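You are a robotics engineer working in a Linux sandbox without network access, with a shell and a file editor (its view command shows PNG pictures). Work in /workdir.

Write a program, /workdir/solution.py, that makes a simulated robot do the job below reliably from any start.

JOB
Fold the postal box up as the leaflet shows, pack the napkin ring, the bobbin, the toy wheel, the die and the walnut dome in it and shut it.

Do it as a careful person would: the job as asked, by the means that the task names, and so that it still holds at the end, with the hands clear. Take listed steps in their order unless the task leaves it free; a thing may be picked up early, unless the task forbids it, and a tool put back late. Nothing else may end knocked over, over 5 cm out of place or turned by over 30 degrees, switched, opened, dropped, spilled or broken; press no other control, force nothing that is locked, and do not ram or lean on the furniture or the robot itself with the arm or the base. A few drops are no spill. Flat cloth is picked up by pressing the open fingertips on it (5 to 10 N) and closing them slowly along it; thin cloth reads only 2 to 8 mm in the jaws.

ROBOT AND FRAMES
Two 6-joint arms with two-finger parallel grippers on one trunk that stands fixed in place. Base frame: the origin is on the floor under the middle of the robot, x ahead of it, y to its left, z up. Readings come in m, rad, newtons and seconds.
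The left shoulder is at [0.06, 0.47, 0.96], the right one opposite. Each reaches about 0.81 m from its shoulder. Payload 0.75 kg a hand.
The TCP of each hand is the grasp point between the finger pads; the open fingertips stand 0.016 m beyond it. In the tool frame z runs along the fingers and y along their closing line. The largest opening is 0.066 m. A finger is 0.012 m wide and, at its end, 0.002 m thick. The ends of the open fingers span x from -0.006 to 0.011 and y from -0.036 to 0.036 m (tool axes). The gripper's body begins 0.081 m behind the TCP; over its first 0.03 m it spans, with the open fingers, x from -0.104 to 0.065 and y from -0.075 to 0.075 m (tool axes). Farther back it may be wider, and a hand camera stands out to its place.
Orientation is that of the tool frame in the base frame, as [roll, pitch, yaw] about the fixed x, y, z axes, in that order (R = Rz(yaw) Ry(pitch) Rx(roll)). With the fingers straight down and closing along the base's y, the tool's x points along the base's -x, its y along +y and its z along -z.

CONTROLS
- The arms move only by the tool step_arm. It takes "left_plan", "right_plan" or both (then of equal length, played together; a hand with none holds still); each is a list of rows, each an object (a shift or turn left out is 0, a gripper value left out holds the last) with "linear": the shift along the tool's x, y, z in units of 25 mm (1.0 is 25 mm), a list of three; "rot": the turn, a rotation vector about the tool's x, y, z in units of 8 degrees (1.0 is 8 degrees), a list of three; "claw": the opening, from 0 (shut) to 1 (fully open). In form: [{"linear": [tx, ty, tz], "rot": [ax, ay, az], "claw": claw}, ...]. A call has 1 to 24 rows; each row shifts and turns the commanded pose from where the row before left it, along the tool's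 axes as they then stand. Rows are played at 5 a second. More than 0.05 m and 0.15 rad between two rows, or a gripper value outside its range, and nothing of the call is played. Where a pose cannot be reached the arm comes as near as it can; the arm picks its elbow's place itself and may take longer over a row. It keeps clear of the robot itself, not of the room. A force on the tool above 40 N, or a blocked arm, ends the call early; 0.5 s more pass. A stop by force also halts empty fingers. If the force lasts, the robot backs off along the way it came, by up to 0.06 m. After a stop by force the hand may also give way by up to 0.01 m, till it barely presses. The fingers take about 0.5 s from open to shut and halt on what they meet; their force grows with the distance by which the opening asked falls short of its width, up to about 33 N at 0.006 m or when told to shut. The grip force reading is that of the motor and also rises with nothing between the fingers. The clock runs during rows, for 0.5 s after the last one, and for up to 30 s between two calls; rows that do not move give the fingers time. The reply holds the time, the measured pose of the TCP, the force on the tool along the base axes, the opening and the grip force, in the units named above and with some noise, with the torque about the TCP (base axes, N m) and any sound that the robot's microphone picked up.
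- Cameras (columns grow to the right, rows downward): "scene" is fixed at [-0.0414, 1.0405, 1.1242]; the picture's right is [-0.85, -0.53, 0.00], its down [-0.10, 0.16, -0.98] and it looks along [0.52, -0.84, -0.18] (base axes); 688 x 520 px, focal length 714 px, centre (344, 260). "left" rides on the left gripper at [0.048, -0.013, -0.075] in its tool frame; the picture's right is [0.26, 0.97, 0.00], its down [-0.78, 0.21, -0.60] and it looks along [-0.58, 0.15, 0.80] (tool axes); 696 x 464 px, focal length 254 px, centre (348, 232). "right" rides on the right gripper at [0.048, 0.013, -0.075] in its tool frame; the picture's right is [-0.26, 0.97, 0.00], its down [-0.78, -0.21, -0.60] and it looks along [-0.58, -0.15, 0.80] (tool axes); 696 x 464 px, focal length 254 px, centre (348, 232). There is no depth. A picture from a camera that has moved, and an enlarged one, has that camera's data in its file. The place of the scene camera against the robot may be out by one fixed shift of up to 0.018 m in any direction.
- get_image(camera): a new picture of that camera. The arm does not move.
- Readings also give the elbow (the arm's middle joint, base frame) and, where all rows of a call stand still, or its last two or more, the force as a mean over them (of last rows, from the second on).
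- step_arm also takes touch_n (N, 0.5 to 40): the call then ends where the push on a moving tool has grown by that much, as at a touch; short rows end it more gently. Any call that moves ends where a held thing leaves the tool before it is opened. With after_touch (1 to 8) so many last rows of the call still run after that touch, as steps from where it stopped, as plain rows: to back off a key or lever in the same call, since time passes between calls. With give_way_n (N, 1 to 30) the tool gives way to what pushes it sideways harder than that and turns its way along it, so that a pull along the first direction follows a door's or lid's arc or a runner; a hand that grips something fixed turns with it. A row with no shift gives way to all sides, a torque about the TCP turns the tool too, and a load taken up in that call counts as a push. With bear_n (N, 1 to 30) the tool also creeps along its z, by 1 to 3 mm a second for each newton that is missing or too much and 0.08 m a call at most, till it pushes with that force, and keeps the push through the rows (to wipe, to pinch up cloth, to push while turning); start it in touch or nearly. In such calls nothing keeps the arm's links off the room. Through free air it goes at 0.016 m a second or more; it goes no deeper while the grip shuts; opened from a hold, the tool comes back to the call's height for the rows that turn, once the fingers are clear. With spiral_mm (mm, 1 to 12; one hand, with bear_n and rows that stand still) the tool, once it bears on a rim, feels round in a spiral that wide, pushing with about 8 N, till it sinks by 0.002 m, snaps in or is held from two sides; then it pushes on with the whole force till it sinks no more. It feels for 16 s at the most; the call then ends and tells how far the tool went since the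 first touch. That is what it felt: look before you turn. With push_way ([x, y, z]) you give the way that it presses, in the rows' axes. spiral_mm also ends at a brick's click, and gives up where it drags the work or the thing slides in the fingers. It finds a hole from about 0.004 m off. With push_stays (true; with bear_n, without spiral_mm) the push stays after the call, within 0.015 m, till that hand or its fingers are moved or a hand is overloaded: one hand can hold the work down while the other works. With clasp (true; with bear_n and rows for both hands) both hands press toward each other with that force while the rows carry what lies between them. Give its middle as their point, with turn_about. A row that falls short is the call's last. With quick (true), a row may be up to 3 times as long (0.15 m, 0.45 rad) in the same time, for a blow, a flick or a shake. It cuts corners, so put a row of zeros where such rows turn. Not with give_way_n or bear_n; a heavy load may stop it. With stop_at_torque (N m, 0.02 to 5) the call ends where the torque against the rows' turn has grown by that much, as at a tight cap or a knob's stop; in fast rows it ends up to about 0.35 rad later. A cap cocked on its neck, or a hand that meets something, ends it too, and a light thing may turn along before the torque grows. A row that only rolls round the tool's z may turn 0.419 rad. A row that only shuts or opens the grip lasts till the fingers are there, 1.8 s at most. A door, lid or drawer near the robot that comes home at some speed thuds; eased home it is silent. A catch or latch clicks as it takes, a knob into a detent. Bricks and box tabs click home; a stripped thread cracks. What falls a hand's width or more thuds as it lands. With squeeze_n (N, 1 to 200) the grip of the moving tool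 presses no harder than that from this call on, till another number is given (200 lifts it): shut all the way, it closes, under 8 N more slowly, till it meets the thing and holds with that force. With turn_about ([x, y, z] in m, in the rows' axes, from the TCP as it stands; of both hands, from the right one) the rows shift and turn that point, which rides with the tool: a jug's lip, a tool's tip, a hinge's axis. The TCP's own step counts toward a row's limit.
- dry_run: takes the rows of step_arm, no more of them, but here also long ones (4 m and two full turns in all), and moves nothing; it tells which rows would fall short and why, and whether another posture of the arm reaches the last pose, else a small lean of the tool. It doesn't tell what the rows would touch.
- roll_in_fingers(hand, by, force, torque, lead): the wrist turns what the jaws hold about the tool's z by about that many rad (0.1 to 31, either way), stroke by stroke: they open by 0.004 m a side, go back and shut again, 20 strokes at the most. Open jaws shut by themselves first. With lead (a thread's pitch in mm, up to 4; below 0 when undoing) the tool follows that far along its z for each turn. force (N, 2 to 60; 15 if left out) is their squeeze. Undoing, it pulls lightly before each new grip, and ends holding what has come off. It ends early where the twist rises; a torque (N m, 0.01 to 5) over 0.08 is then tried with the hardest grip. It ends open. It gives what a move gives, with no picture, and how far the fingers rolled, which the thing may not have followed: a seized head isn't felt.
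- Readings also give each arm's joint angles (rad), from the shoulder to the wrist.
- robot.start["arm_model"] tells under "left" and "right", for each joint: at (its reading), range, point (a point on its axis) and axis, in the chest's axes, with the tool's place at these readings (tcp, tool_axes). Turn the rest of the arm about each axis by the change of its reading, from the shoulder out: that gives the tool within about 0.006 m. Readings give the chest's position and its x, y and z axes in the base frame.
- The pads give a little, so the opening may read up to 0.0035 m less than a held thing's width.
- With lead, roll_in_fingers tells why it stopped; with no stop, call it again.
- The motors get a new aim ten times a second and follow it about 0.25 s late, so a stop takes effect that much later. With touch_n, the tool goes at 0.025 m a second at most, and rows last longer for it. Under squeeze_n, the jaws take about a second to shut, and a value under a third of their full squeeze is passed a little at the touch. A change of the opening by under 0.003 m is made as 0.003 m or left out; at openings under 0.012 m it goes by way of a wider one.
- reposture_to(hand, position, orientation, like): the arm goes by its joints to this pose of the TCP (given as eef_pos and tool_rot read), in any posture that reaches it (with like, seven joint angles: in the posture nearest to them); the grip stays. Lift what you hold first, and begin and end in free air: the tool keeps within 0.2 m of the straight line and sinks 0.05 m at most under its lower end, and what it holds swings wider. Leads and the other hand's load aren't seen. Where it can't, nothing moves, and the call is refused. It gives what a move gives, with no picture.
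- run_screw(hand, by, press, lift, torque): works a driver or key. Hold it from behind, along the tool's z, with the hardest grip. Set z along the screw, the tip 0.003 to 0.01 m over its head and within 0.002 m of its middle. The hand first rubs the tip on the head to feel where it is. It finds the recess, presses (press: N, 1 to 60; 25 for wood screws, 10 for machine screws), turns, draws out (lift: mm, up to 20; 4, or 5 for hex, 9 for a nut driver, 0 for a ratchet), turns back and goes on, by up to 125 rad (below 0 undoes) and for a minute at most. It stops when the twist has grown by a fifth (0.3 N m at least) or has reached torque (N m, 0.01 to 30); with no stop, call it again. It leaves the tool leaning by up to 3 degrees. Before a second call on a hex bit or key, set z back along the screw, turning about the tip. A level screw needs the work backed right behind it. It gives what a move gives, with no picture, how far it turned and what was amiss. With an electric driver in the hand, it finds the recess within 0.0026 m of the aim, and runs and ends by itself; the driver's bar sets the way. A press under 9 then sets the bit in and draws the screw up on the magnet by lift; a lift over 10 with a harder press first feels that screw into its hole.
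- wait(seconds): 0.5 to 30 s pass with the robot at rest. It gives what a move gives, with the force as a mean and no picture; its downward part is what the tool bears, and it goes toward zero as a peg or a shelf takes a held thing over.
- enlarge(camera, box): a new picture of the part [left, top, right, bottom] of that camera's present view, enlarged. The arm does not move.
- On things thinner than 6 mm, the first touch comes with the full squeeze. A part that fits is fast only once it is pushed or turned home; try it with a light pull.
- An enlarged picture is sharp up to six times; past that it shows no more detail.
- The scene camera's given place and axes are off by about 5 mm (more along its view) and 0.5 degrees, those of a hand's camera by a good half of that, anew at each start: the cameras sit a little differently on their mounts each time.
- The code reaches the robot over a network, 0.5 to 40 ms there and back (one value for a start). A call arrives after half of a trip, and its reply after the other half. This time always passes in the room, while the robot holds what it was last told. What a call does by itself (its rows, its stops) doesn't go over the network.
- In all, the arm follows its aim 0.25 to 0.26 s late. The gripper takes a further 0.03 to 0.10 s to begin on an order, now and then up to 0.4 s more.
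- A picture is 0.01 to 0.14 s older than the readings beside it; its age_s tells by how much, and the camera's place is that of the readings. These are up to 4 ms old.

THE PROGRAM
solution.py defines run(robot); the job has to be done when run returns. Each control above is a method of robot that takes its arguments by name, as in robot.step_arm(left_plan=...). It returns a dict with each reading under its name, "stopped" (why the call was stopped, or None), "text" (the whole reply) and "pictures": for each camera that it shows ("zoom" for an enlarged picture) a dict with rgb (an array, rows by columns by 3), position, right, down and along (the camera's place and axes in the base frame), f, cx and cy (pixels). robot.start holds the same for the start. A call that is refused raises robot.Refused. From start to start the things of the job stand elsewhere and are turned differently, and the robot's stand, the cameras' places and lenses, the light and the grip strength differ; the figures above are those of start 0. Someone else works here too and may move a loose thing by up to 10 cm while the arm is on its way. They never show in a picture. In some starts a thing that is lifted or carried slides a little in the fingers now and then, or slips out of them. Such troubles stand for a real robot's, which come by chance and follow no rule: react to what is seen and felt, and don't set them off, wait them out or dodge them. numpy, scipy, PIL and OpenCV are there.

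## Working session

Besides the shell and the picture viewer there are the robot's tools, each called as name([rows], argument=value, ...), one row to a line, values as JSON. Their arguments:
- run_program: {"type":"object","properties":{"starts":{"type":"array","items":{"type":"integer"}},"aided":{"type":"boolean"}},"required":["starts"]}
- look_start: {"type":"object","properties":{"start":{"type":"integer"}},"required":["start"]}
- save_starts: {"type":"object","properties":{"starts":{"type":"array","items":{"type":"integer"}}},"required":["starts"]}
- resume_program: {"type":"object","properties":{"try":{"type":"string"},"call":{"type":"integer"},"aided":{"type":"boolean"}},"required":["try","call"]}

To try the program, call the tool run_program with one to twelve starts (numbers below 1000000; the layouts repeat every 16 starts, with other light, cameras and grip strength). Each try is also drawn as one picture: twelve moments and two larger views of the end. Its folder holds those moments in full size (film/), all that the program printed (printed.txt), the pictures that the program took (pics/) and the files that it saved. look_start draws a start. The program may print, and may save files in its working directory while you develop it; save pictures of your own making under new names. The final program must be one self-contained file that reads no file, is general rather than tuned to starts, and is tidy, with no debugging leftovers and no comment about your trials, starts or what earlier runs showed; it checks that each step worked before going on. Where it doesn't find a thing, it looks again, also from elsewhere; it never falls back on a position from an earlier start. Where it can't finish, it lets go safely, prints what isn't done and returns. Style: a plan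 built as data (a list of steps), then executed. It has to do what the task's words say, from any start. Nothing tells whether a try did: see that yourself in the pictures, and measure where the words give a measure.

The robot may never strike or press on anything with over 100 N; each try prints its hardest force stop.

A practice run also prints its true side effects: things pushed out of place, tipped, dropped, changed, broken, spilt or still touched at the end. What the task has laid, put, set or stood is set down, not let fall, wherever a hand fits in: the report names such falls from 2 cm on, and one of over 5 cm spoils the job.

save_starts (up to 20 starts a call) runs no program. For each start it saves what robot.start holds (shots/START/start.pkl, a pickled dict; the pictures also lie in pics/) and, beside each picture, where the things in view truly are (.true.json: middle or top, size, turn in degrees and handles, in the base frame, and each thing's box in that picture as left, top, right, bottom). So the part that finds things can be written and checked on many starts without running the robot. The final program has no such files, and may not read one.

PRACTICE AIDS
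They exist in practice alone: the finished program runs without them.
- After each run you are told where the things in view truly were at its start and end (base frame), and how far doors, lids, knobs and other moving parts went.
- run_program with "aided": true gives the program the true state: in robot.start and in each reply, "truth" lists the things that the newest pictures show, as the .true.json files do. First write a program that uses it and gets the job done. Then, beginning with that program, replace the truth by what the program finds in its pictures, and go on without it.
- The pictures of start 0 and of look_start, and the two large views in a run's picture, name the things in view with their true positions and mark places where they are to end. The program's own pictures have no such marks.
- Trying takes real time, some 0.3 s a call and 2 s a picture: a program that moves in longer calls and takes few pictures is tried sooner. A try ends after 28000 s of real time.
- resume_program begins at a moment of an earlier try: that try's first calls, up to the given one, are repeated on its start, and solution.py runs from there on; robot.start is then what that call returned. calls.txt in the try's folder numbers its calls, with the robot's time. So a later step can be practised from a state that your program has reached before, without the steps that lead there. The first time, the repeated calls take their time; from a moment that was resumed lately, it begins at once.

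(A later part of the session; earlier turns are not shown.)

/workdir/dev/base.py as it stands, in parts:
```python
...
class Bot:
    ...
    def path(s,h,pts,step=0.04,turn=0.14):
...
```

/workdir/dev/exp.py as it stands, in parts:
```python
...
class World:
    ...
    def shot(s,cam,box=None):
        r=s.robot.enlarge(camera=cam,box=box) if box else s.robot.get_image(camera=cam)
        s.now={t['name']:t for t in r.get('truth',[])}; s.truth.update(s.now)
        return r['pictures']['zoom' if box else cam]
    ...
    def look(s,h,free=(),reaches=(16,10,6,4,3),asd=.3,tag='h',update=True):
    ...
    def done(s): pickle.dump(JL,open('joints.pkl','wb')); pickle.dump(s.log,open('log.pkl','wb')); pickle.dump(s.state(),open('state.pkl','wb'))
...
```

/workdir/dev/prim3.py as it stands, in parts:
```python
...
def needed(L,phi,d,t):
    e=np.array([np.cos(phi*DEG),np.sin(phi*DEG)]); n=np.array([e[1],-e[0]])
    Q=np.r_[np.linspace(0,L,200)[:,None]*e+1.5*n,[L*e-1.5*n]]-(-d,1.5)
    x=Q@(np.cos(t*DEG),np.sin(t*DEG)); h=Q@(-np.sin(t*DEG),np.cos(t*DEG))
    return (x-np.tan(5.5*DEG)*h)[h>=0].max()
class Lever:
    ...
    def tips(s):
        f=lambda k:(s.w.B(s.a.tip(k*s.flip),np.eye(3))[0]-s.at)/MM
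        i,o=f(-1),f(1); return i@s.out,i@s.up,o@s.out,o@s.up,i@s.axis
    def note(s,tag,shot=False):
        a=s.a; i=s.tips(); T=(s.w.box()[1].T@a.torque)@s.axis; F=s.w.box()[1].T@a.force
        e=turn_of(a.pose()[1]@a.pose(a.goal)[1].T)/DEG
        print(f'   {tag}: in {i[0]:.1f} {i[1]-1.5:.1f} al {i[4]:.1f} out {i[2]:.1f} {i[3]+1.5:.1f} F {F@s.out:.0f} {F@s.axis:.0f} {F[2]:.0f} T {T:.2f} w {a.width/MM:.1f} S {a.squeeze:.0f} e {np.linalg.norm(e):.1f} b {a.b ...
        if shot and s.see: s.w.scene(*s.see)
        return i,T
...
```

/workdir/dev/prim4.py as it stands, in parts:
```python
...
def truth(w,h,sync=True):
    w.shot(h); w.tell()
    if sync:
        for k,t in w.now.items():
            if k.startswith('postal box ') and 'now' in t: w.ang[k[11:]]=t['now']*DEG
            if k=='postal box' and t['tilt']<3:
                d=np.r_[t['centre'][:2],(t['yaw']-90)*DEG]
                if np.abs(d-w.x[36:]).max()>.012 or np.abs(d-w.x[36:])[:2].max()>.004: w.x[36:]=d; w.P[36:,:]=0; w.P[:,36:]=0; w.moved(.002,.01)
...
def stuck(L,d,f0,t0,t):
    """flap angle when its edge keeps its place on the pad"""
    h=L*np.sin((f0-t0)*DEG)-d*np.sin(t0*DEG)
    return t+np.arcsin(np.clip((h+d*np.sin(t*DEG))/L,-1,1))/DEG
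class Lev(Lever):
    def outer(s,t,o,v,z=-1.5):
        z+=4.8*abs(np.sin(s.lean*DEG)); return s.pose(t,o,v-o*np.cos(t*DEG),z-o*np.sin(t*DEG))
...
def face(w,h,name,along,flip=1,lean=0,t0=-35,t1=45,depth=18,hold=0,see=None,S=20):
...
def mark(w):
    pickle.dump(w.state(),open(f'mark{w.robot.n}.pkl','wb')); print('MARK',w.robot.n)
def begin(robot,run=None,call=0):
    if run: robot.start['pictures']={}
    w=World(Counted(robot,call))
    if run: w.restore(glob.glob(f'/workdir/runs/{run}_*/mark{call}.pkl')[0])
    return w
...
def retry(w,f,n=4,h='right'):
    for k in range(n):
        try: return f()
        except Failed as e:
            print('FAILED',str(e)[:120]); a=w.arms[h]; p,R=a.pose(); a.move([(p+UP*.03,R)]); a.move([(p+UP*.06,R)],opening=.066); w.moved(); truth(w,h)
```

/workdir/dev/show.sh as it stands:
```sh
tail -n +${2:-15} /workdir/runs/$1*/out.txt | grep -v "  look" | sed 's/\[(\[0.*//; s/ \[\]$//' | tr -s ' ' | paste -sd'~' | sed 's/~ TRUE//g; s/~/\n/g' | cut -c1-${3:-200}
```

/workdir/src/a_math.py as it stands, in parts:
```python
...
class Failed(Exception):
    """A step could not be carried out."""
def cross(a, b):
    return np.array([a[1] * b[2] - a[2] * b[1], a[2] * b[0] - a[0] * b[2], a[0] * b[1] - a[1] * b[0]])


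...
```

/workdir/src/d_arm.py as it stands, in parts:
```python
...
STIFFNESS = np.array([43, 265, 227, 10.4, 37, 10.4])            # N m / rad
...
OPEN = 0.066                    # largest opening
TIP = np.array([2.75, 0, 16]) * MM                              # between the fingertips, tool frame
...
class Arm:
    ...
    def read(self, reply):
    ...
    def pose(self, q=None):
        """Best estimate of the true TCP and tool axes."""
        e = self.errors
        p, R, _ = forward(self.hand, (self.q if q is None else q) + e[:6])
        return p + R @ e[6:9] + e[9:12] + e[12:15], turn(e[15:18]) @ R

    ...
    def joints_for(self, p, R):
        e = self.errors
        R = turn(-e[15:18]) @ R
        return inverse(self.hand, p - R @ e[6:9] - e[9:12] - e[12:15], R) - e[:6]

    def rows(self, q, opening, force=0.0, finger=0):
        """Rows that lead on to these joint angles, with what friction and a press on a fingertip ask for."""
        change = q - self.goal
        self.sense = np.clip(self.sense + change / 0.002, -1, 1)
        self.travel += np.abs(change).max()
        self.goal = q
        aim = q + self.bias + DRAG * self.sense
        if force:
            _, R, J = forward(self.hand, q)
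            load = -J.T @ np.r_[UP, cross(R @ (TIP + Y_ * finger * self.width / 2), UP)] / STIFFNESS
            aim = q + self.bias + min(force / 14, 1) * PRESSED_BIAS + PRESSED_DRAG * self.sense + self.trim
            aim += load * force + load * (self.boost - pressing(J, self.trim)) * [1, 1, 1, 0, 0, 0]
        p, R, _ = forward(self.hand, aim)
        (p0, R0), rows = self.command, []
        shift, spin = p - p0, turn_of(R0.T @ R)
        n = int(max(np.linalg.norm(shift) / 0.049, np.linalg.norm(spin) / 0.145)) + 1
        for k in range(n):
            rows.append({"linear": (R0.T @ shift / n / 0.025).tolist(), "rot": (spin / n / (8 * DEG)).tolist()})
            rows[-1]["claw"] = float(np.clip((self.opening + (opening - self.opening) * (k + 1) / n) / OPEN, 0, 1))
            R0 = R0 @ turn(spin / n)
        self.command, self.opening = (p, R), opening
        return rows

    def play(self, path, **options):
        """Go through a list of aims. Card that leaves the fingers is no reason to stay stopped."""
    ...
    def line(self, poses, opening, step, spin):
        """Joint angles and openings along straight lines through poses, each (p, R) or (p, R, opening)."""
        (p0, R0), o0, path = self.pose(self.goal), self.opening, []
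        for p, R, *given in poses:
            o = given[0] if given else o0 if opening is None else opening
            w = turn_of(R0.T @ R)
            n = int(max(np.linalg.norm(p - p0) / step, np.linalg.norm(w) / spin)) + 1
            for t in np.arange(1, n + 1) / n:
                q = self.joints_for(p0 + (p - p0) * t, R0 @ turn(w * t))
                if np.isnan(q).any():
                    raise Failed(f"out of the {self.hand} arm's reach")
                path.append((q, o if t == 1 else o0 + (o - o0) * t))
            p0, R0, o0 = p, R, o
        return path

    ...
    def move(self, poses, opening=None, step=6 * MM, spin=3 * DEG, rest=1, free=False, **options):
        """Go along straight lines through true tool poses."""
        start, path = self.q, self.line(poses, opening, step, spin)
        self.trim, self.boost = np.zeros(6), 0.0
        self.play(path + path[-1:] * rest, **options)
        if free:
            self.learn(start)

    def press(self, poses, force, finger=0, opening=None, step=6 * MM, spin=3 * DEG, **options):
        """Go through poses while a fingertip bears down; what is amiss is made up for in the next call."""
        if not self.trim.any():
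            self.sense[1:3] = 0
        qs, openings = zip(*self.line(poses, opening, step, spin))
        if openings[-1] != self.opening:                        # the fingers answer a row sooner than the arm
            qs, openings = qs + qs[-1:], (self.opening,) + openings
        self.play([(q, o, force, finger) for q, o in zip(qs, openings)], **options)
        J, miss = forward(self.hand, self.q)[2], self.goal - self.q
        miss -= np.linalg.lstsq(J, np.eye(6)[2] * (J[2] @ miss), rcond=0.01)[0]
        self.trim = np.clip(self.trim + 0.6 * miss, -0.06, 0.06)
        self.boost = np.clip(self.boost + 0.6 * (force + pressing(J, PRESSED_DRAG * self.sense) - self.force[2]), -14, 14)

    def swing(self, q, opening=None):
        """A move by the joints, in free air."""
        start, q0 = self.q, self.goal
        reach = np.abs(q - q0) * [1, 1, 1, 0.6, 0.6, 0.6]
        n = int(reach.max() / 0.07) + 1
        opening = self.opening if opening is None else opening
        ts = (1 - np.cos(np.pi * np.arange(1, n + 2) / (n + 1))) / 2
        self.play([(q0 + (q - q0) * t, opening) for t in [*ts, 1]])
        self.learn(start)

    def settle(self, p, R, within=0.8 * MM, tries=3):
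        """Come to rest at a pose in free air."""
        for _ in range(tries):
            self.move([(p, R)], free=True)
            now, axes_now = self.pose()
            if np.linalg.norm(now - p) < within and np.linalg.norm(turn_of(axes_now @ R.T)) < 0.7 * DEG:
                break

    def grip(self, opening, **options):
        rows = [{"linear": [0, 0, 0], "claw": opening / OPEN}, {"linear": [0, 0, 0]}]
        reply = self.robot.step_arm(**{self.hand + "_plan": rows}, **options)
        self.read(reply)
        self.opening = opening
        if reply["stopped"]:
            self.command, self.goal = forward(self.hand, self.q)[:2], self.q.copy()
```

View /workdir/start0/pics/000_scene.png

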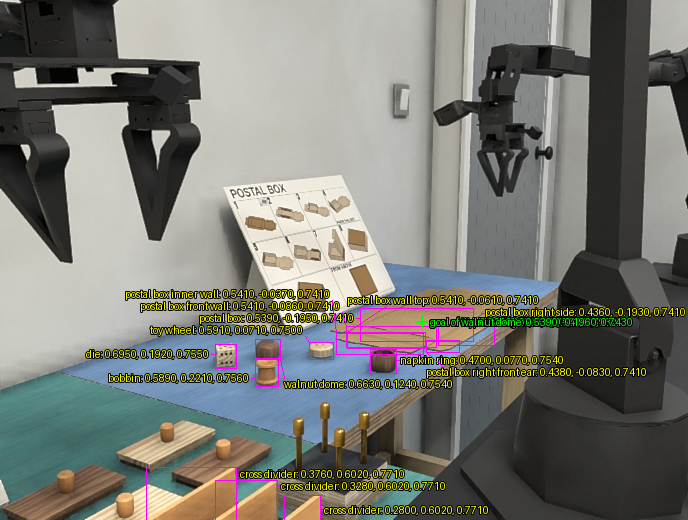

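```bash
cd /workdir; python - <<'E'
import re
s=open('src/d_arm.py').read()
s=s.replace('''            rows[-1]["claw"] = float(np.clip((self.opening + (opening - self.opening) * (k + 1) / n) / OPEN, 0, 1))
''','''            if opening != self.opening:
                rows[-1]["claw"] = float(np.clip((self.opening + (opening - self.opening) * (k + 1) / n) / OPEN, 0, 1))
''')
s=s.replace("def rows(self, q, opening, force=0.0, finger=0):","def rows(self, q, opening, force=0.0, finger=0, shove=np.zeros(3)):")
s=s.replace('''            load = -J.T @ np.r_[UP, cross(R @ (TIP + Y_ * finger * self.width / 2), UP)] / STIFFNESS
''','''            lever = R @ (TIP + Y_ * finger * self.width / 2)
            load = -J.T @ np.r_[UP, cross(lever, UP)] / STIFFNESS
''')
s=s.replace('''* [1, 1, 1, 0, 0, 0]
        p, R, _ = forward''','''* [1, 1, 1, 0, 0, 0]
            aim += J.T @ np.r_[shove, cross(lever, shove)] / STIFFNESS
        p, R, _ = forward''')
s=s.replace("def press(self, poses, force, finger=0, opening=None, step=6 * MM, spin=3 * DEG, **options):","def press(self, poses, force, finger=0, opening=None, step=6 * MM, spin=3 * DEG, shove=np.zeros(3), **options):")
s=s.replace("self.play([(q, o, force, finger) for","self.play([(q, o, force, finger, shove) for")
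s=s.replace('''        start, q0 = self.q, self.goal
        reach''','''        if np.isnan(q).any():
            raise Failed(f"out of the {self.hand} arm's reach")
        start, q0 = self.q, self.goal
        reach''')
open('src/d_arm.py','w').write(s)
E
cat > dev/prim5.py <<'E'
from prim4 import *
class Lev(Lev):
    def stroke(s,t0,end,N,S,f0,hold=0,B=0):
        a,L=s.a,s.L; a.grip(0,squeeze_n=S); i=s.note('sq')[0]; v=i[0]; w0=a.width/MM
        d=w0-needed(L,f0,0,t0)
        gap=lambda t:needed(L,stuck(L,d,f0,t0,t),d,t)
        way=[t0]
        while way[-1]<end: way.append(way[-1]+min(.4+.35*(way[-1]-t0),1.3 if f0<3 else 2.8))
        off=w0-gap(t0); inward=-s.w.box()[1]@s.out
        a.press([s.pose(t,gap(t)+off,v) for t in way[1:]],N,-s.flip,shove=inward*B); t=way[-1]; s.note(f'{t:.0f} n {len(way)} exp {gap(t)+off:.1f} {stuck(L,d,f0,t0,t):.0f}')
        if a.width/MM-gap(t)-off<-4.5: 
            p,R=a.pose(); a.move([(p+UP*.03,R)]); raise Failed('lost the edge')
        if hold: s.w.robot.wait(seconds=hold)
        truth(s.w,s.h,False)
        o=a.width/MM; a.opening=a.width+MM; v=s.tips()[0]
        a.press([(*s.pose(t,min(66,o+k),v),min(66,o+k)*MM) for k in (4,7.5)],14,-s.flip); s.note('open')
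        return t,v,stuck(L,d,f0,t0,t)
    def lift(s,ends=((16,23,16),(40,20,12)),d=16,z=60,hold=0,B=0):
        a,w,L=s.a,s.w,s.L; o=min(66,L+d+8); d=o-L-8; f0=w.ang.get(s.name,0)/DEG
        print('LIFT',s.name); a.swing(a.joints_for(*s.outer(-6,o,L+3.2,z)),o*MM); w.look(s.h,free=s.free,reaches=(24,16,10,6,4,3))
        a.move([s.outer(-6,o,L+3.2,10)],free=True); a.settle(*s.outer(-6,o,L+3.2,8),tries=1); w.look(s.h,free=s.free)
        a.move([s.outer(-6,o,L+3.2)],step=3*MM,rest=0); a.press([s.outer(-6,o,L+3.2)],8,s.flip); s.note('touch')
        a.grip((L+d)*MM); i=s.note('close')[0]
        t=-np.arcsin(3/(L+d))/DEG; N=ends[0][1]
        a.press([s.outer(t,L+d,i[2])],N-6,-s.flip*.3); s.note('both'); a.press([s.outer(t,L+d,i[2])],N,-s.flip*.6); s.note('press')
        for k,(end,N,S) in enumerate(ends):
            te,v,peak=s.stroke(t,end,N,S,f0,hold*(k==len(ends)-1),B); f0=max(f0,.585*(peak-14)); t=0
            if k<len(ends)-1:
                a.press([(*s.pose(te/2,o,v),o*MM)],16,-s.flip,spin=4*DEG); a.press([s.pose(-1,o,v)],ends[k+1][1],-s.flip,spin=4*DEG); s.note('back')
        oo=a.opening/MM; a.move([s.pose(te,oo,v,12),(*s.pose(0,o,v,z),o*MM)],step=10*MM,spin=5*DEG); truth(w,s.h)
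E
cat > solution.py <<'E'
import sys; sys.path.insert(0,'/workdir/dev')
from prim5 import *
def run(robot):
    w=begin(robot,'026',20); a=w.arms['right']; h='right'
    P=((16,23,16),(40,20,12),(40,20,12))
    try:
        retry(w,lambda:Lev(w,'right side',0,1,0).lift(P[int(w.ang['right side']>3*DEG):2],B=4),3); mark(w)
        face(w,h,'right side',0,1,15,hold=30); mark(w)
    except Failed as e: print('FAILED',e)
    finally: w.done()
E
```

```text
(no output)
```

resume_program(try="026_start14", call=20, aided=true)

```text
start 14: the program ran to its end; ended at 155 s after 61 calls; force stops 4, the hardest at 45 N; side effects: none; picture: runs/037_start14/film.png
truly, at the start (base frame, m): postal box middle [0.531, -0.196, 0.741], turned -175.0 degrees; napkin ring middle [0.456, 0.033, 0.754], turned -90.0 degrees; postal box inside top [0.531, -0.197, 0.743], turned -175.0 degrees; bobbin middle [0.549, 0.169, 0.756], turned -86.0 degrees; toy wheel middle [0.604, 0.059, 0.75], turned -82.0 degrees; die middle [0.572, 0.23, 0.755], turned -72.0 degrees; walnut dome middle [0.642, 0.137, 0.754], turned -84.0 degrees; postal box right side middle [0.428, -0.205, 0.741], turned to 0.0 degrees (shut 90.0, open 0.0); postal box right front ear middle [0.418, -0.095, 0.741], turned to -0.0 degrees (shut 90.0, open 0.0); postal box right back ear middle [0.438, -0.312, 0.741], turned to 0.0 degrees (shut 90.0, open 0.0); postal box front wall middle [0.521, -0.088, 0.741], turned to -0.0 degrees (shut 90.0, open 0.0); postal box wall top middle [0.519, -0.063, 0.741], turned to 0.0 degrees (shut 90.0, open 0.0); postal box inner wall middle [0.517, -0.039, 0.741], turned to 0.0 degrees (shut 90.0, open 0.0); postal box back wall middle [0.54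, -0.304, 0.741], turned to -0.0 degrees (shut 90.0, open 0.0); brass corner pin middle [0.347, 0.433, 0.788], turned -90.0 degrees; brass corner pin middle [0.299, 0.433, 0.788], turned -90.0 degrees
truly, at the end (base frame, m): postal box middle [0.556, -0.328, 0.741], turned -171.0 degrees; napkin ring middle [0.456, 0.033, 0.754], turned -90.0 degrees; postal box inside top [0.556, -0.33, 0.743], turned -171.0 degrees; bobbin middle [0.549, 0.169, 0.756], turned -86.0 degrees; die middle [0.572, 0.23, 0.755], turned -72.0 degrees; walnut dome middle [0.642, 0.137, 0.754], turned -84.0 degrees; postal box right side middle [0.454, -0.345, 0.745], turned to 10.6 degrees (shut 90.0, open 0.0); postal box right front ear middle [0.436, -0.236, 0.746], turned to 0.3 degrees (shut 90.0, open 0.0); postal box right back ear middle [0.472, -0.451, 0.746], turned to 0.4 degrees (shut 90.0, open 0.0); postal box front wall middle [0.538, -0.221, 0.742], turned to 0.3 degrees (shut 90.0, open 0.0); postal box back wall middle [0.573, -0.435, 0.742], turned to 0.1 degrees (shut 90.0, open 0.0); postal box wall top middle [0.534, -0.197, 0.742], turned to -0.1 degrees (shut 90.0, open 0.0); postal box inner wall middle [0.53, -0.173, 0.742], turned to -0.0 degrees (shut 90.0, open 0.0); postal box right lid wing middle [0.498, -0.555, 0.742], turned to 0.4 degrees (shut 90.0, open 0.0); postal box left side middle [0.657, -0.311, 0.742], turned to 0.5 degrees (shut 90.0, open 0.0); postal box lid middle [0.59, -0.537, 0.742], turned to -0.1 degrees (shut 90.0, open 0.0)
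truly, parts that move: postal box right side turns from 90 (shut) to 0 (open) degrees: 0 at the start, 0 to 14.4 on the way, 10.6 at the end; postal box right front ear turns from 90 (shut) to 0 (open) degrees: -0 at the start, -0 to 0.3 on the way, 0.3 at the end; postal box right back ear turns from 90 (shut) to 0 (open) degrees: 0 at the start, 0 to 0.4 on the way, 0.4 at the end; postal box front wall turns from 90 (shut) to 0 (open) degrees: -0 at the start, -0 to 0.5 on the way, 0.3 at the end; postal box wall top turns from 90 (shut) to 0 (open) degrees: 0 at the start, -0.1 to 0 on the way, -0.1 at the end; postal box inner wall turns from 90 (shut) to 0 (open) degrees: 0 at the start, 0 to 0 on the way, -0 at the end; postal box back wall turns from 90 (shut) to 0 (open) degrees: -0 at the start, -0 to 2.1 on the way, 0.1 at the end; postal box left back ear turns from 90 (shut) to 0 (open) degrees: 0.3 at the start, 0.3 to 0.3 on the way, 0.3 at the end
```

```bash
cd /workdir; bash dev/show.sh 037 1
```

```text
LIFT right side {}  {} 
 touch: in -17.4 3.6 al 0.5 out 48.3 0.1 F 5 -2 5 T 0.10 w 66.0 S 0 e 0.4 b 2 
 close: in -13.6 3.0 al -0.1 out 44.4 0.2 F 4 -1 4 T 0.16 w 58.2 S 1 e 0.4 b 2 
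 both: in -13.0 -0.1 al -0.3 out 44.4 0.2 F 4 -1 19 T -0.47 w 57.5 S 0 e 0.4 b 7 
 press: in -13.0 -0.2 al -0.6 out 45.1 0.2 F -2 -1 27 T -0.73 w 58.2 S 1 e 0.6 b 11 
 sq: in -12.0 -0.2 al -0.5 out 43.1 0.3 F 0 -1 29 T -1.09 w 55.2 S 15 e 0.7 b 11 
FAILED the right arm was stopped in row 15 (right hand): the force on the tool passed its limit at 45 N (the readings are from  {'right side': 2} 
LIFT right side {'right side': 2}  {'right side': 2} 
 touch: in -17.7 3.9 al 0.0 out 48.0 0.2 F 7 -2 8 T 0.31 w 66.0 S 0 e 0.2 b 0 
 close: in -14.4 3.3 al -0.1 out 44.2 0.2 F 7 -1 6 T 0.28 w 58.9 S 1 e 0.1 b 0 
 both: in -14.4 -0.3 al -0.4 out 43.7 0.0 F 6 -2 17 T -0.62 w 58.2 S 0 e 0.4 b 7 
 press: in -14.6 -0.4 al -0.6 out 43.7 -0.1 F -1 -1 35 T -0.26 w 58.4 S 0 e 0.4 b 6 
 sq: in -13.5 -0.4 al -0.3 out 42.5 -0.1 F -1 -1 37 T -0.32 w 56.1 S 9 e 0.0 b 6 
FAILED the right arm was stopped in row 16 (right hand): the force on the tool passed its limit at 40 N (the readings are from  {'right side': 4} 
LIFT right side {'right side': 4}  {'right side': 4} 
 touch: in -18.8 4.3 al -1.1 out 46.6 0.2 F 1 -1 6 T 0.28 w 65.8 S 0 e 0.3 b 1 
 close: in -15.3 3.7 al -0.4 out 42.3 0.4 F 2 -1 4 T 0.01 w 58.0 S 0 e 0.4 b 1 
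 both: in -15.2 -0.2 al -0.6 out 42.3 0.2 F 3 -2 15 T -0.39 w 57.5 S 0 e 0.4 b 7 
 press: in -15.2 -0.2 al -0.7 out 43.0 0.2 F -3 -0 26 T -0.63 w 58.2 S 0 e 0.5 b 9 
 sq: in -14.6 -0.3 al -0.7 out 42.1 0.1 F -3 -1 29 T -0.54 w 56.8 S 11 e 0.4 b 9 
FAILED the right arm was stopped in row 16 (right hand): the force on the tool passed its limit at 40 N (the readings are from  {'right side': 14} 
MARK 66
FACE right side {'right side': 14}  {'right side': 14} 
straddle tip [ -0.6 110.7 7.8] err [-0.6 -1.3 -0.6] [-0.3 -0.2 -0.4] F [-0.8 3.7 2.2] T [-0.04 0.1 -0.05] w 23.0 0.0
grip tip [ -0.7 110.3 7.1] err [-0.7 -1.6 -1.3] [-0.4 -0.3 -0.5] F [-1.3 3.8 4.4] T [-0.12 -0.14 0.05] w 7.8 21.9
 s 8.7 dv 23.8
face 2 tip [ 3.9 81.3 8.6] err [3.5 0.2 0. ] [-0.2 -1.2 0.1] F [-1.6 4.8 2.3] T [-0.1 -0.03 0.03] w 0.0 24.0
face 45 tip [ 5.6 75.7 4.7] err [ 5.2 0.4 -1.1] [-0.5 -2.2 0.1] F [-0. 7.8 4.3] T [-0.1 0.03 0. ] w 0.0 24.6 {'right side': 7, 'back wall': 2}  {'right side': 11} 
MARK 81
```

```bash
cd /workdir; bash dev/show.sh 036 1 150 | head -40; echo; bash dev/show.sh 034 1 150 | head -22
```

```text
LIFT right side {}  {} 
 touch: in -18.1 3.8 al 1.1 out 47.6 0.2 F 4 -1 5 T 0.09 w 66.0 S 1 e 0.3 b 2 
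 close: in -14.2 3.0 al 0.9 out 43.7 0.2 F 4 -0 3 T 0.10 w 58.2 S 1 e 0.2 b 2 
 both: in -13.8 -0.0 al 0.5 out 43.6 0.1 F 1 0 19 T 0.28 w 57.5 S 0 e 0.1 b 6 
 press: in -13.8 -0.1 al 0.4 out 43.6 0.1 F -5 3 25 T 0.05 w 57.5 S 0 e 0.4 b 10 
 sq: in -12.8 -0.3 al 0.3 out 43.0 0.2 F 1 1 26 T -1.01 w 55.9 S 15 e 0.6 b 10 
 -1 exp 56.2 3: in -12.2 -0.4 al 0.1 out 43.7 1.3 F -2 1 26 T -1.00 w 55.9 S 14 e 0.4 b 13 
 12 exp 55.4 20: in -11.2 -0.2 al -0.1 out 37.4 13.0 F 4 -0 28 T -0.77 w 49.7 S 0 e 0.5 b 14 
FAILED lost the edge {} 
LIFT right side {}  {} 
 touch: in -18.4 3.8 al -0.0 out 47.3 0.3 F 4 -2 9 T 0.49 w 66.0 S 1 e 0.5 b -1 
 close: in -15.4 3.3 al 0.3 out 43.0 0.4 F 3 -1 7 T 0.15 w 58.7 S 1 e 0.3 b -1 
 both: in -15.0 0.1 al 0.3 out 42.9 0.3 F 2 -0 16 T 0.23 w 58.0 S 0 e 0.3 b 5 
 press: in -15.0 0.2 al 0.1 out 42.9 0.4 F -4 0 26 T 0.32 w 58.0 S 0 e 0.3 b 9 
 sq: in -13.9 -0.1 al -0.0 out 42.5 0.3 F -1 -0 30 T -0.66 w 56.4 S 13 e 0.3 b 9 
 -1 exp 56.7 2: in -13.5 0.1 al -0.2 out 42.9 1.3 F -4 0 24 T -0.99 w 56.4 S 14 e 0.5 b 13 
 12 exp 55.8 20: in -12.7 0.1 al -0.3 out 34.6 12.9 F 2 0 28 T -0.78 w 48.3 S 0 e 0.7 b 14 
FAILED lost the edge {} 
LIFT right side {}  {} 
 touch: in -19.2 4.5 al 1.5 out 46.4 0.5 F 3 1 8 T 0.37 w 66.0 S 0 e 0.1 b 0 
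 close: in -15.5 3.7 al 1.3 out 42.1 0.5 F 2 1 5 T 0.28 w 58.0 S 1 e 0.1 b 0 
 both: in -14.8 0.1 al 1.3 out 42.1 0.3 F 1 -0 17 T 0.00 w 57.0 S 0 e 0.4 b 5 
 press: in -14.9 0.1 al 1.2 out 42.1 0.3 F -3 2 22 T -0.39 w 57.0 S 0 e 0.4 b 11 
 sq: in -14.4 -0.1 al 1.0 out 41.7 0.4 F -1 1 24 T -0.96 w 56.1 S 15 e 0.5 b 11 
 -1 exp 55.9 2: in -13.5 0.1 al 0.6 out 42.6 1.5 F -4 1 24 T -1.01 w 56.1 S 15 e 0.4 b 14 
 12 exp 55.6 20: in -11.8 -0.1 al 0.3 out 34.3 12.5 F 2 2 27 T -0.72 w 47.1 S 0 e 0.4 b 14 
FAILED lost the edge {} 
LIFT right side {}  {} 
 touch: in -19.5 4.3 al 0.8 out 46.1 0.2 F 3 0 8 T 0.33 w 66.0 S 0 e 0.4 b -0 
 close: in -14.7 3.6 al 0.7 out 43.3 0.5 F 5 -1 10 T 0.38 w 58.4 S 2 e 0.1 b -0 
 both: in -14.2 0.5 al 0.5 out 43.2 0.4 F -0 -1 16 T 0.26 w 57.5 S 0 e 0.3 b 6 
 press: in -13.7 0.1 al 0.4 out 43.2 0.4 F -3 1 21 T -0.32 w 57.0 S 0 e 0.3 b 12 
 sq: in -13.1 -0.0 al 0.3 out 42.8 0.5 F 1 0 25 T -0.94 w 55.9 S 14 e 0.5 b 12 
 -1 exp 55.7 2: in -12.7 0.2 al 0.3 out 43.2 1.9 F -4 1 23 T -1.01 w 55.9 S 14 e 0.2 b 14 
 12 exp 55.4 20: in -11.5 0.1 al 0.2 out 36.0 12.7 F 1 0 26 T -0.76 w 48.5 S 0 e 0.9 b 14 
FAILED lost the edge {} 
MARK 89
FACE right side {}  {} 
straddle tip [ -0.4 123. 5.9] err [-0.4 3.2 -2.5] [0.4 0.1 0. ] F [-0.4 3.7 2.9] T [ 0.01 -0.04 0. ] w 23.0 0.0
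grip tip [ -0.6 121.8 5.7] err [-0.5 2. -2.6] [0.5 0.2 0.2] F [-0.9 2.6 2.2] T [ 0.04 -0.03 0. ] w 0.0 5.7

LIFT right side {}  {} 
 touch: in -17.7 3.8 al 0.1 out 48.0 0.2 F 5 -1 9 T 0.48 w 66.0 S 0 e 0.3 b -0 
 close: in -14.2 3.1 al 0.0 out 43.9 0.3 F 7 -1 6 T 0.14 w 58.4 S 1 e 0.3 b -0 
 both: in -13.8 -0.2 al 0.1 out 43.7 0.1 F 5 -1 17 T -0.35 w 57.5 S 0 e 0.4 b 6 
 press: in -13.8 -0.1 al -0.1 out 43.6 0.2 F -3 2 26 T -0.43 w 57.5 S 0 e 0.4 b 10 
 sq: in -13.0 -0.2 al -0.1 out 42.8 0.2 F -1 -0 28 T -0.81 w 55.9 S 15 e 0.3 b 10 
 -1 exp 56.2 4: in -12.9 -0.3 al -0.5 out 43.0 1.8 F -3 0 27 T -1.08 w 55.9 S 14 e 0.4 b 14 
 11 exp 55.4 19: in -12.9 -0.3 al -0.5 out 41.1 13.1 F 5 -1 32 T -1.12 w 55.0 S 14 e 0.8 b 14 
 16 exp 54.9 25: in -12.7 -0.2 al -0.4 out 39.5 17.9 F 11 -1 34 T -0.88 w 54.3 S 15 e 0.4 b 14  {'right side': 25} 
FAILED the right arm was stopped in row 2 (right hand): the force on the tool passed its limit at 41 N (the readings are from after the stop); the com
```

```bash
cd /workdir; cat > dev/prim5.py <<'E'
from prim4 import *
class Lev(Lev):
    def stroke(s,t0,N,B,f0,end=40):
        a,L=s.a,s.L; a.grip(a.width-(9+8*(f0>3))*MM,squeeze_n=12); i=s.note('sq')[0]; v=i[0]; w0=a.width/MM
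        d=w0-needed(L,f0,0,t0)
        gap=lambda t:needed(L,stuck(L,d,f0,t0,t),d,t)
        off=w0-gap(t0); inward=-s.w.box()[1]@s.out; t=t0
        ts=t0+np.array([.5,1.5,3,5,7,9,11.5,14,16.5,19]); cl=[4,4,7,7,7,10,10,10,10,10]
        path=[]
        for t,c,b in zip(ts,cl,[.25,.5,.75,1,1,1,1,1,.8,.6]):
            path.append((a.joints_for(*s.pose(t,w0,v)),(w0-c)*MM,N,-s.flip,inward*B*b))
        a.play(path,squeeze_n=26); i=s.note(f'{t:.0f} exp {gap(t)+off:.1f} {stuck(L,d,f0,t0,t):.0f}')[0]; truth(s.w,s.h,False)
        if a.squeeze>6 and end>20:
            v=i[0]; off=a.width/MM-gap(t)
            for ts in np.array_split(np.linspace(t,end,10)[1:],2):
                a.press([(*s.pose(t,gap(t)+off,v),(gap(t)+off-6)*MM) for t in ts],18,-s.flip,squeeze_n=13); t=ts[-1]; s.note(f'{t:.0f} exp {gap(t)+off:.1f} {stuck(L,d,f0,t0,t):.0f}')
            truth(s.w,s.h,False)
        o=a.width/MM; a.opening=a.width+MM; v=s.tips()[0]
        a.press([(*s.pose(t,min(66,o+k),v),min(66,o+k)*MM) for k in (4,7.5)],12,-s.flip); s.note('open')
        return t,v
    def lift(s,N=22,B=6,d=18,z=60,end=40):
        a,w,L=s.a,s.w,s.L; o=min(66,L+d+4); d=o-L-4; f0=w.ang.get(s.name,0)/DEG; t=-np.arcsin(3/o)/DEG
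        print('LIFT',s.name); a.swing(a.joints_for(*s.outer(t,o,L+4,z)),o*MM); w.look(s.h,free=s.free,reaches=(24,16,10,6,4,3))
        a.move([s.outer(t,o,L+4,10)],free=True); a.settle(*s.outer(t,o,L+4,8),tries=1); w.look(s.h,free=s.free)
        a.move([s.outer(t,o,L+4)],step=3*MM,rest=0); a.press([s.outer(t,o,L+4)],12,0); s.note('touch')
        a.press([s.outer(t,o,L+4)],N,-s.flip*.5); s.note('press')
        te,v=s.stroke(t,N,B,f0,end)
        oo=a.opening/MM; a.move([s.pose(te,oo,v,12),(*s.pose(0,o,v,z),o*MM)],step=10*MM,spin=5*DEG); truth(w,s.h)
E
cat > solution.py <<'E'
import sys; sys.path.insert(0,'/workdir/dev')
from prim5 import *
def run(robot):
    w=begin(robot,'026',20); a=w.arms['right']; h='right'
    try:
        for n,al,fl,le in (('lid flap',0,1,0),('right lid wing',0,1,0),('right side',0,1,0),('inner wall',0,1,0)):
            retry(w,lambda:Lev(w,n,al,fl,le).lift(),1); mark(w)
    except Failed as e: print('FAILED',e)
    finally: w.done()
E
python - <<'E'
import sys; sys.path.insert(0,'/workdir/dev')
from prim5 import *
import types
class R: start=pickle.load(open('/workdir/shots/14/start.pkl','rb'))
import os; os.chdir('/tmp'); so=sys.stdout
w=begin(R,'026',20); sys.stdout=so; a=w.arms['right']
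for n in ('lid flap','right lid wing','right side','inner wall'):
  for fl in (1,-1):
    for le in (-15,0,15):
        l=Lev(w,n,0,fl,le); print(n,fl,le,[a.joints_for(*l.pose(t,56,-16)).round(2) for t in (0,40)])
E
```

```text
Traceback (most recent call last):
  File "<stdin>", line 6, in <module>
  File "/workdir/dev/prim4.py", line 84, in begin
    w=World(Counted(robot,call))
            ~~~~~~~^^^^^^^^^^^^
  File "/workdir/dev/prim4.py", line 75, in __init__
    def __init__(s,robot,n=0): s.r=robot; s.n=n; s.start=robot.start; s.Refused=robot.Refused
                                                                                ^^^^^^^^^^^^^
AttributeError: type object 'R' has no attribute 'Refused'
```

```bash
cd /workdir; cat > dev/fake.py <<'E'
import sys,os,pickle; sys.path.insert(0,'/workdir/dev')
def fake(begin,run,call,start=14):
    class R:
        Refused=Exception
    R.start=pickle.load(open(f'/workdir/shots/{start}/start.pkl','rb'))
    os.chdir('/tmp'); so=sys.stdout; w=begin(R,run,call); sys.stdout=so; return w
E
python - <<'E'
import sys; sys.path.insert(0,'/workdir/dev')
from prim5 import *; from fake import fake
w=fake(begin,'026',20); a=w.arms['right']
for n in ('lid flap','right lid wing','right side','inner wall'):
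  for fl in (1,-1):
    for le in (0,):
        l=Lev(w,n,0,fl,le); print(n,fl,le,[a.joints_for(*l.pose(t,56,-16)).round(2) for t in (0,40)])
E
```

```text
lid flap 1 0 [array([-0.31,  0.94,  1.08,  0.01,  1.15,  2.71]), array([-0.05,  0.85,  1.39, -0.87,  0.99, -2.76])]
lid flap -1 0 [array([-0.31,  0.96,  1.03,  0.01,  1.17, -0.43]), array([-0.05,  0.87,  1.35, -0.86,  1.  ,  0.36])]
right lid wing 1 0 [array([-0.2 ,  0.61,  1.76,  0.01,  0.81, -1.89]), array([-0.11,  1.09,  0.88, -0.17,  1.87, -1.79])]
right lid wing -1 0 [array([-0.21,  0.61,  1.75,  0.01,  0.81,  1.24]), array([-0.12,  1.1 ,  0.86, -0.18,  1.88,  1.34])]
right side 1 0 [array([ 0.31,  0.55,  1.87,  0.01,  0.75, -1.38]), array([ 0.26,  1.01,  1.06,  0.08,  1.8 , -1.44])]
right side -1 0 [array([0.29, 0.55, 1.88, 0.01, 0.74, 1.74]), array([0.25, 1.  , 1.06, 0.07, 1.8 , 1.69])]
inner wall 1 0 [array([0.54, 0.91, 1.15, 0.01, 1.11, 0.42]), array([ 0.27,  0.85,  1.38,  0.87,  1.03, -0.37])]
inner wall -1 0 [array([ 0.55,  0.88,  1.19,  0.01,  1.09, -2.71]), array([0.27, 0.84, 1.42, 0.88, 1.02, 2.76])]
```

```bash
cd /workdir; sed -i "s/('lid flap',0,1,0)/('lid flap',0,-1,0)/" solution.py
```

```text
(no output)
```

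resume_program(try="026_start14", call=20, aided=true)

```text
start 14: the program ran to its end; ended at 104 s after 59 calls; force stops 2, the hardest at 40 N; side effects: none; picture: runs/038_start14/film.png
truly, at the start (base frame, m): postal box middle [0.531, -0.196, 0.741], turned -175.0 degrees; napkin ring middle [0.456, 0.033, 0.754], turned -90.0 degrees; postal box inside top [0.531, -0.197, 0.743], turned -175.0 degrees; bobbin middle [0.549, 0.169, 0.756], turned -86.0 degrees; toy wheel middle [0.604, 0.059, 0.75], turned -82.0 degrees; die middle [0.572, 0.23, 0.755], turned -72.0 degrees; walnut dome middle [0.642, 0.137, 0.754], turned -84.0 degrees; postal box right side middle [0.428, -0.205, 0.741], turned to 0.0 degrees (shut 90.0, open 0.0); postal box right front ear middle [0.418, -0.095, 0.741], turned to -0.0 degrees (shut 90.0, open 0.0); postal box right back ear middle [0.438, -0.312, 0.741], turned to 0.0 degrees (shut 90.0, open 0.0); postal box front wall middle [0.521, -0.088, 0.741], turned to -0.0 degrees (shut 90.0, open 0.0); postal box wall top middle [0.519, -0.063, 0.741], turned to 0.0 degrees (shut 90.0, open 0.0); postal box inner wall middle [0.517, -0.039, 0.741], turned to 0.0 degrees (shut 90.0, open 0.0); postal box back wall middle [0.54, -0.304, 0.741], turned to -0.0 degrees (shut 90.0, open 0.0); brass corner pin middle [0.347, 0.433, 0.788], turned -90.0 degrees; brass corner pin middle [0.299, 0.433, 0.788], turned -90.0 degrees
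truly, at the end (base frame, m): postal box middle [0.553, -0.363, 0.742], turned -169.0 degrees; napkin ring middle [0.456, 0.033, 0.754], turned -90.0 degrees; postal box inside top [0.553, -0.364, 0.743], turned -169.0 degrees; bobbin middle [0.549, 0.169, 0.756], turned -86.0 degrees; toy wheel middle [0.604, 0.059, 0.75], turned -82.0 degrees; die middle [0.572, 0.23, 0.755], turned -72.0 degrees; walnut dome middle [0.642, 0.137, 0.754], turned -84.0 degrees; postal box inner wall middle [0.523, -0.208, 0.742], turned to 0.3 degrees (shut 90.0, open 0.0); postal box wall top middle [0.527, -0.232, 0.742], turned to 1.2 degrees (shut 90.0, open 0.0); postal box front wall middle [0.532, -0.256, 0.742], turned to -0.0 degrees (shut 90.0, open 0.0); postal box right front ear middle [0.431, -0.274, 0.743], turned to 0.2 degrees (shut 90.0, open 0.0); postal box left front ear middle [0.633, -0.235, 0.742], turned to 0.4 degrees (shut 90.0, open 0.0); postal box right side middle [0.451, -0.382, 0.743], turned to 4.5 degrees (shut 90.0, open 0.0); postal box left side middle [0.654, -0.343, 0.742], turned to 0.3 degrees (shut 90.0, open 0.0); leaflet middle [0.795, -0.18, 0.873], turned -88.0 degrees; postal box back wall middle [0.573, -0.469, 0.742], turned to -0.0 degrees (shut 90.0, open 0.0)
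truly, parts that move: postal box right side turns from 90 (shut) to 0 (open) degrees: 0 at the start, 0 to 21.5 on the way, 4.5 at the end; postal box right front ear turns from 90 (shut) to 0 (open) degrees: -0 at the start, -0 to 0.3 on the way, 0.2 at the end; postal box right back ear turns from 90 (shut) to 0 (open) degrees: 0 at the start, 0 to 0.4 on the way, 0.4 at the end; postal box front wall turns from 90 (shut) to 0 (open) degrees: -0 at the start, -0.2 to 0.6 on the way, -0 at the end; postal box wall top turns from 90 (shut) to 0 (open) degrees: 0 at the start, -0.1 to 7.4 on the way, 1.2 at the end; postal box inner wall turns from 90 (shut) to 0 (open) degrees: 0 at the start, 0 to 6.6 on the way, 0.3 at the end; postal box back wall turns from 90 (shut) to 0 (open) degrees: -0 at the start, -0.3 to 0.2 on the way, -0 at the end; postal box left back ear turns from 90 (shut) to 0 (open) degrees: 0.3 at the start, 0.3 to 0.4 on the way, 0.4 at the end
```

```bash
cd /workdir; bash dev/show.sh 038 1 220
```

```text
LIFT lid flap {}  {} 
 touch: in -17.2 -0.3 al -0.1 out 38.2 -0.1 F -5 7 10 T 0.18 w 55.4 S 0 e 0.2 b 1 
 press: in -17.2 -0.6 al -0.1 out 39.4 0.1 F -4 0 22 T -0.77 w 56.6 S 2 e 0.9 b 1 
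 sq: in -16.5 -1.0 al -0.3 out 34.2 0.1 F -5 3 26 T -0.88 w 50.8 S 9 e 1.3 b 1 
FAILED the right arm was stopped in row 5 (right hand): the force on the tool passed its limit at 40 N (the readings are from a {'lid flap': 1, 'left lid wing': 1, 'right lid wing': 1} 
MARK 34
LIFT right lid wing {'right lid wing': 1, 'lid flap': 1, 'left lid wing': 1}  {'right lid wing': 1, 'lid flap': 1, 'left lid wing': 1} 
 touch: in -17.2 0.2 al 0.9 out 40.9 0.3 F 3 0 13 T 0.34 w 58.2 S 0 e 0.3 b -0 
 press: in -16.8 0.1 al 1.0 out 40.9 0.3 F -1 2 19 T 0.36 w 57.7 S 0 e 0.3 b 1 
 sq: in -13.9 -0.1 al 0.9 out 37.1 0.3 F -1 1 19 T -0.50 w 51.1 S 5 e 0.2 b 1 
FAILED the right arm was stopped in row 3 (right hand): the force on the tool passed its limit at 40 N (the readings are from a {'right lid wing': 1, 'lid flap': 1, 'left lid wing': 1} 
MARK 48
LIFT right side {'right lid wing': 1}  {'right lid wing': 1} 
 touch: in -17.1 0.2 al 0.3 out 48.1 0.2 F 1 -1 10 T 0.21 w 65.3 S 0 e 0.2 b 1 
 press: in -16.7 -0.0 al -0.3 out 48.1 0.2 F -1 -0 16 T 0.05 w 64.9 S 0 e 0.4 b 5 
 sq: in -14.4 -0.2 al -0.3 out 44.6 0.2 F -2 -1 17 T -0.46 w 59.1 S 9 e 0.3 b 5 
 16 exp 58.0 27: in -16.7 0.1 al -1.2 out 32.9 16.1 F 11 -0 22 T -0.73 w 51.3 S 8 e 1.7 b 5  {'right side': 22, 'right lid wing': 1} 
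 29 exp 48.9 44: in -16.0 0.5 al -1.0 out 19.0 22.5 F 11 -1 22 T -0.28 w 39.8 S 0 e 1.0 b 8 
 40 exp 46.3 58: in -16.8 0.4 al -1.2 out 12.4 27.0 F 13 -2 26 T -0.02 w 37.5 S 0 e 1.2 b 9  {'right side': 4} 
 open: in -16.8 0.8 al -0.9 out 15.4 30.6 F -1 -1 18 T 0.13 w 41.9 S 0 e 0.2 b -0  {'right side': 4, 'right lid wing': 1} 
MARK 65
LIFT inner wall {'right side': 4}  {'right side': 4} 
 touch: in -17.8 -0.9 al 0.1 out 44.2 -0.9 F -0 -2 11 T -0.41 w 62.1 S 1 e 0.1 b 1 
 press: in -17.9 -1.0 al 0.2 out 44.7 -0.4 F -5 -4 25 T -0.93 w 62.6 S 2 e 0.7 b -1 
 sq: in -17.5 -1.4 al 0.5 out 39.8 -0.4 F -4 -2 29 T -1.03 w 57.3 S 12 e 1.2 b -1 
 16 exp 55.2 27: in -52.9 -0.9 al 11.4 out -5.9 10.5 F 3 5 20 T -0.55 w 47.8 S 2 e 6.4 b -1  {'inner wall': 7, 'wall top': 7, 'right side': 4} 
 open: in -48.8 -0.7 al 3.0 out 3.9 16.2 F 5 6 10 T -0.15 w 54.5 S 0 e 2.4 b -3  {'wall top': 1, 'right side': 4} 
MARK 79
```

```bash
cd /workdir; cat > solution.py <<'E'
import sys; sys.path.insert(0,'/workdir/dev')
from prim5 import *
class Pr(Lev):
    def phi(s,tag):
        s.w.shot(s.h); n=s.w.now; f=n.get('postal box '+s.name,{}).get('now',np.nan); i=s.tips()
        s.note(f'{tag} phi {f:.1f} slip {i[3]+1.5-s.L*np.sin(f*DEG)-1.5*(1-np.cos(f*DEG)):.1f} box {n.get("postal box",{}).get("centre")}')
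    def stroke(s,t0,N,B,f0,end=40):
        a,L=s.a,s.L; a.press([a.pose(a.goal)],N,-s.flip*.6); a.grip(a.width-16*MM,squeeze_n=15); s.phi('sq'); v=s.tips()[0]; w0=a.width/MM; t=t0
        for t in np.arange(-1,end+.1,2):
            a.press([s.pose(t-1,a.width/MM,v),s.pose(t,a.width/MM,v)],N,-s.flip); s.phi(f't {t}')
            if a.squeeze<3: break
        else:
            s.w.robot.wait(seconds=10); s.phi('wait')
            for S in (12,10,8,6,4):
                a.grip(a.opening,squeeze_n=S); s.phi(f'S {S}')
                if a.squeeze<2: break
        o=a.width/MM; a.opening=a.width+MM; v=s.tips()[0]
        a.press([(*s.pose(t,min(66,o+k),v),min(66,o+k)*MM) for k in (4,7.5)],12,-s.flip); s.note('open')
        return t,v
def run(robot):
    w=begin(robot,'026',20); a=w.arms['right']; h='right'
    try:
        for n,al,fl,le,end in (('lid flap',0,-1,0,11),('right side',0,1,0,13)):
            retry(w,lambda:Pr(w,n,al,fl,le).lift(N=24,end=end),1); mark(w)
    except Failed as e: print('FAILED',e)
    finally: w.done()
E
```

```text
(no output)
```

resume_program(try="026_start14", call=20, aided=true)

```text
start 14: the program ran to its end; ended at 82 s after 52 calls; force stops 0; side effects: none; picture: runs/039_start14/film.png
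truly, at the start (base frame, m): postal box middle [0.531, -0.196, 0.741], turned -175.0 degrees; napkin ring middle [0.456, 0.033, 0.754], turned -90.0 degrees; postal box inside top [0.531, -0.197, 0.743], turned -175.0 degrees; bobbin middle [0.549, 0.169, 0.756], turned -86.0 degrees; toy wheel middle [0.604, 0.059, 0.75], turned -82.0 degrees; die middle [0.572, 0.23, 0.755], turned -72.0 degrees; walnut dome middle [0.642, 0.137, 0.754], turned -84.0 degrees; postal box right side middle [0.428, -0.205, 0.741], turned to 0.0 degrees (shut 90.0, open 0.0); postal box right front ear middle [0.418, -0.095, 0.741], turned to -0.0 degrees (shut 90.0, open 0.0); postal box right back ear middle [0.438, -0.312, 0.741], turned to 0.0 degrees (shut 90.0, open 0.0); postal box front wall middle [0.521, -0.088, 0.741], turned to -0.0 degrees (shut 90.0, open 0.0); postal box wall top middle [0.519, -0.063, 0.741], turned to 0.0 degrees (shut 90.0, open 0.0); postal box inner wall middle [0.517, -0.039, 0.741], turned to 0.0 degrees (shut 90.0, open 0.0); postal box back wall middle [0.54, -0.304, 0.741], turned to -0.0 degrees (shut 90.0, open 0.0); brass corner pin middle [0.347, 0.433, 0.788], turned -90.0 degrees; brass corner pin middle [0.299, 0.433, 0.788], turned -90.0 degrees
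truly, at the end (base frame, m): postal box middle [0.529, -0.337, 0.741], turned -171.0 degrees; napkin ring middle [0.456, 0.033, 0.754], turned -90.0 degrees; postal box inside top [0.53, -0.338, 0.743], turned -171.0 degrees; bobbin middle [0.549, 0.169, 0.756], turned -86.0 degrees; toy wheel middle [0.604, 0.059, 0.75], turned -82.0 degrees; die middle [0.572, 0.23, 0.755], turned -72.0 degrees; walnut dome middle [0.642, 0.137, 0.754], turned -84.0 degrees; postal box right side middle [0.427, -0.352, 0.742], turned to 0.1 degrees (shut 90.0, open 0.0); postal box right front ear middle [0.411, -0.243, 0.742], turned to 0.8 degrees (shut 90.0, open 0.0); postal box right back ear middle [0.444, -0.459, 0.742], turned to 0.4 degrees (shut 90.0, open 0.0); postal box front wall middle [0.513, -0.23, 0.742], turned to 0.2 degrees (shut 90.0, open 0.0); postal box back wall middle [0.546, -0.444, 0.742], turned to 0.1 degrees (shut 90.0, open 0.0); postal box wall top middle [0.509, -0.205, 0.742], turned to -0.1 degrees (shut 90.0, open 0.0); postal box inner wall middle [0.506, -0.181, 0.742], turned to -0.0 degrees (shut 90.0, open 0.0); postal box left side middle [0.631, -0.321, 0.742], turned to 0.3 degrees (shut 90.0, open 0.0); postal box right lid wing middle [0.469, -0.563, 0.742], turned to 0.2 degrees (shut 90.0, open 0.0)
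truly, parts that move: postal box right side turns from 90 (shut) to 0 (open) degrees: 0 at the start, 0 to 13.1 on the way, 0.1 at the end; postal box right front ear turns from 90 (shut) to 0 (open) degrees: -0 at the start, -0 to 0.8 on the way, 0.8 at the end; postal box right back ear turns from 90 (shut) to 0 (open) degrees: 0 at the start, 0 to 0.4 on the way, 0.4 at the end; postal box front wall turns from 90 (shut) to 0 (open) degrees: -0 at the start, -0 to 0.3 on the way, 0.2 at the end; postal box wall top turns from 90 (shut) to 0 (open) degrees: 0 at the start, -0.1 to 0 on the way, -0.1 at the end; postal box inner wall turns from 90 (shut) to 0 (open) degrees: 0 at the start, 0 to 0 on the way, -0 at the end; postal box back wall turns from 90 (shut) to 0 (open) degrees: -0 at the start, -0.1 to 0.2 on the way, 0.1 at the end; postal box left back ear turns from 90 (shut) to 0 (open) degrees: 0.3 at the start, 0.3 to 0.4 on the way, 0.4 at the end
```

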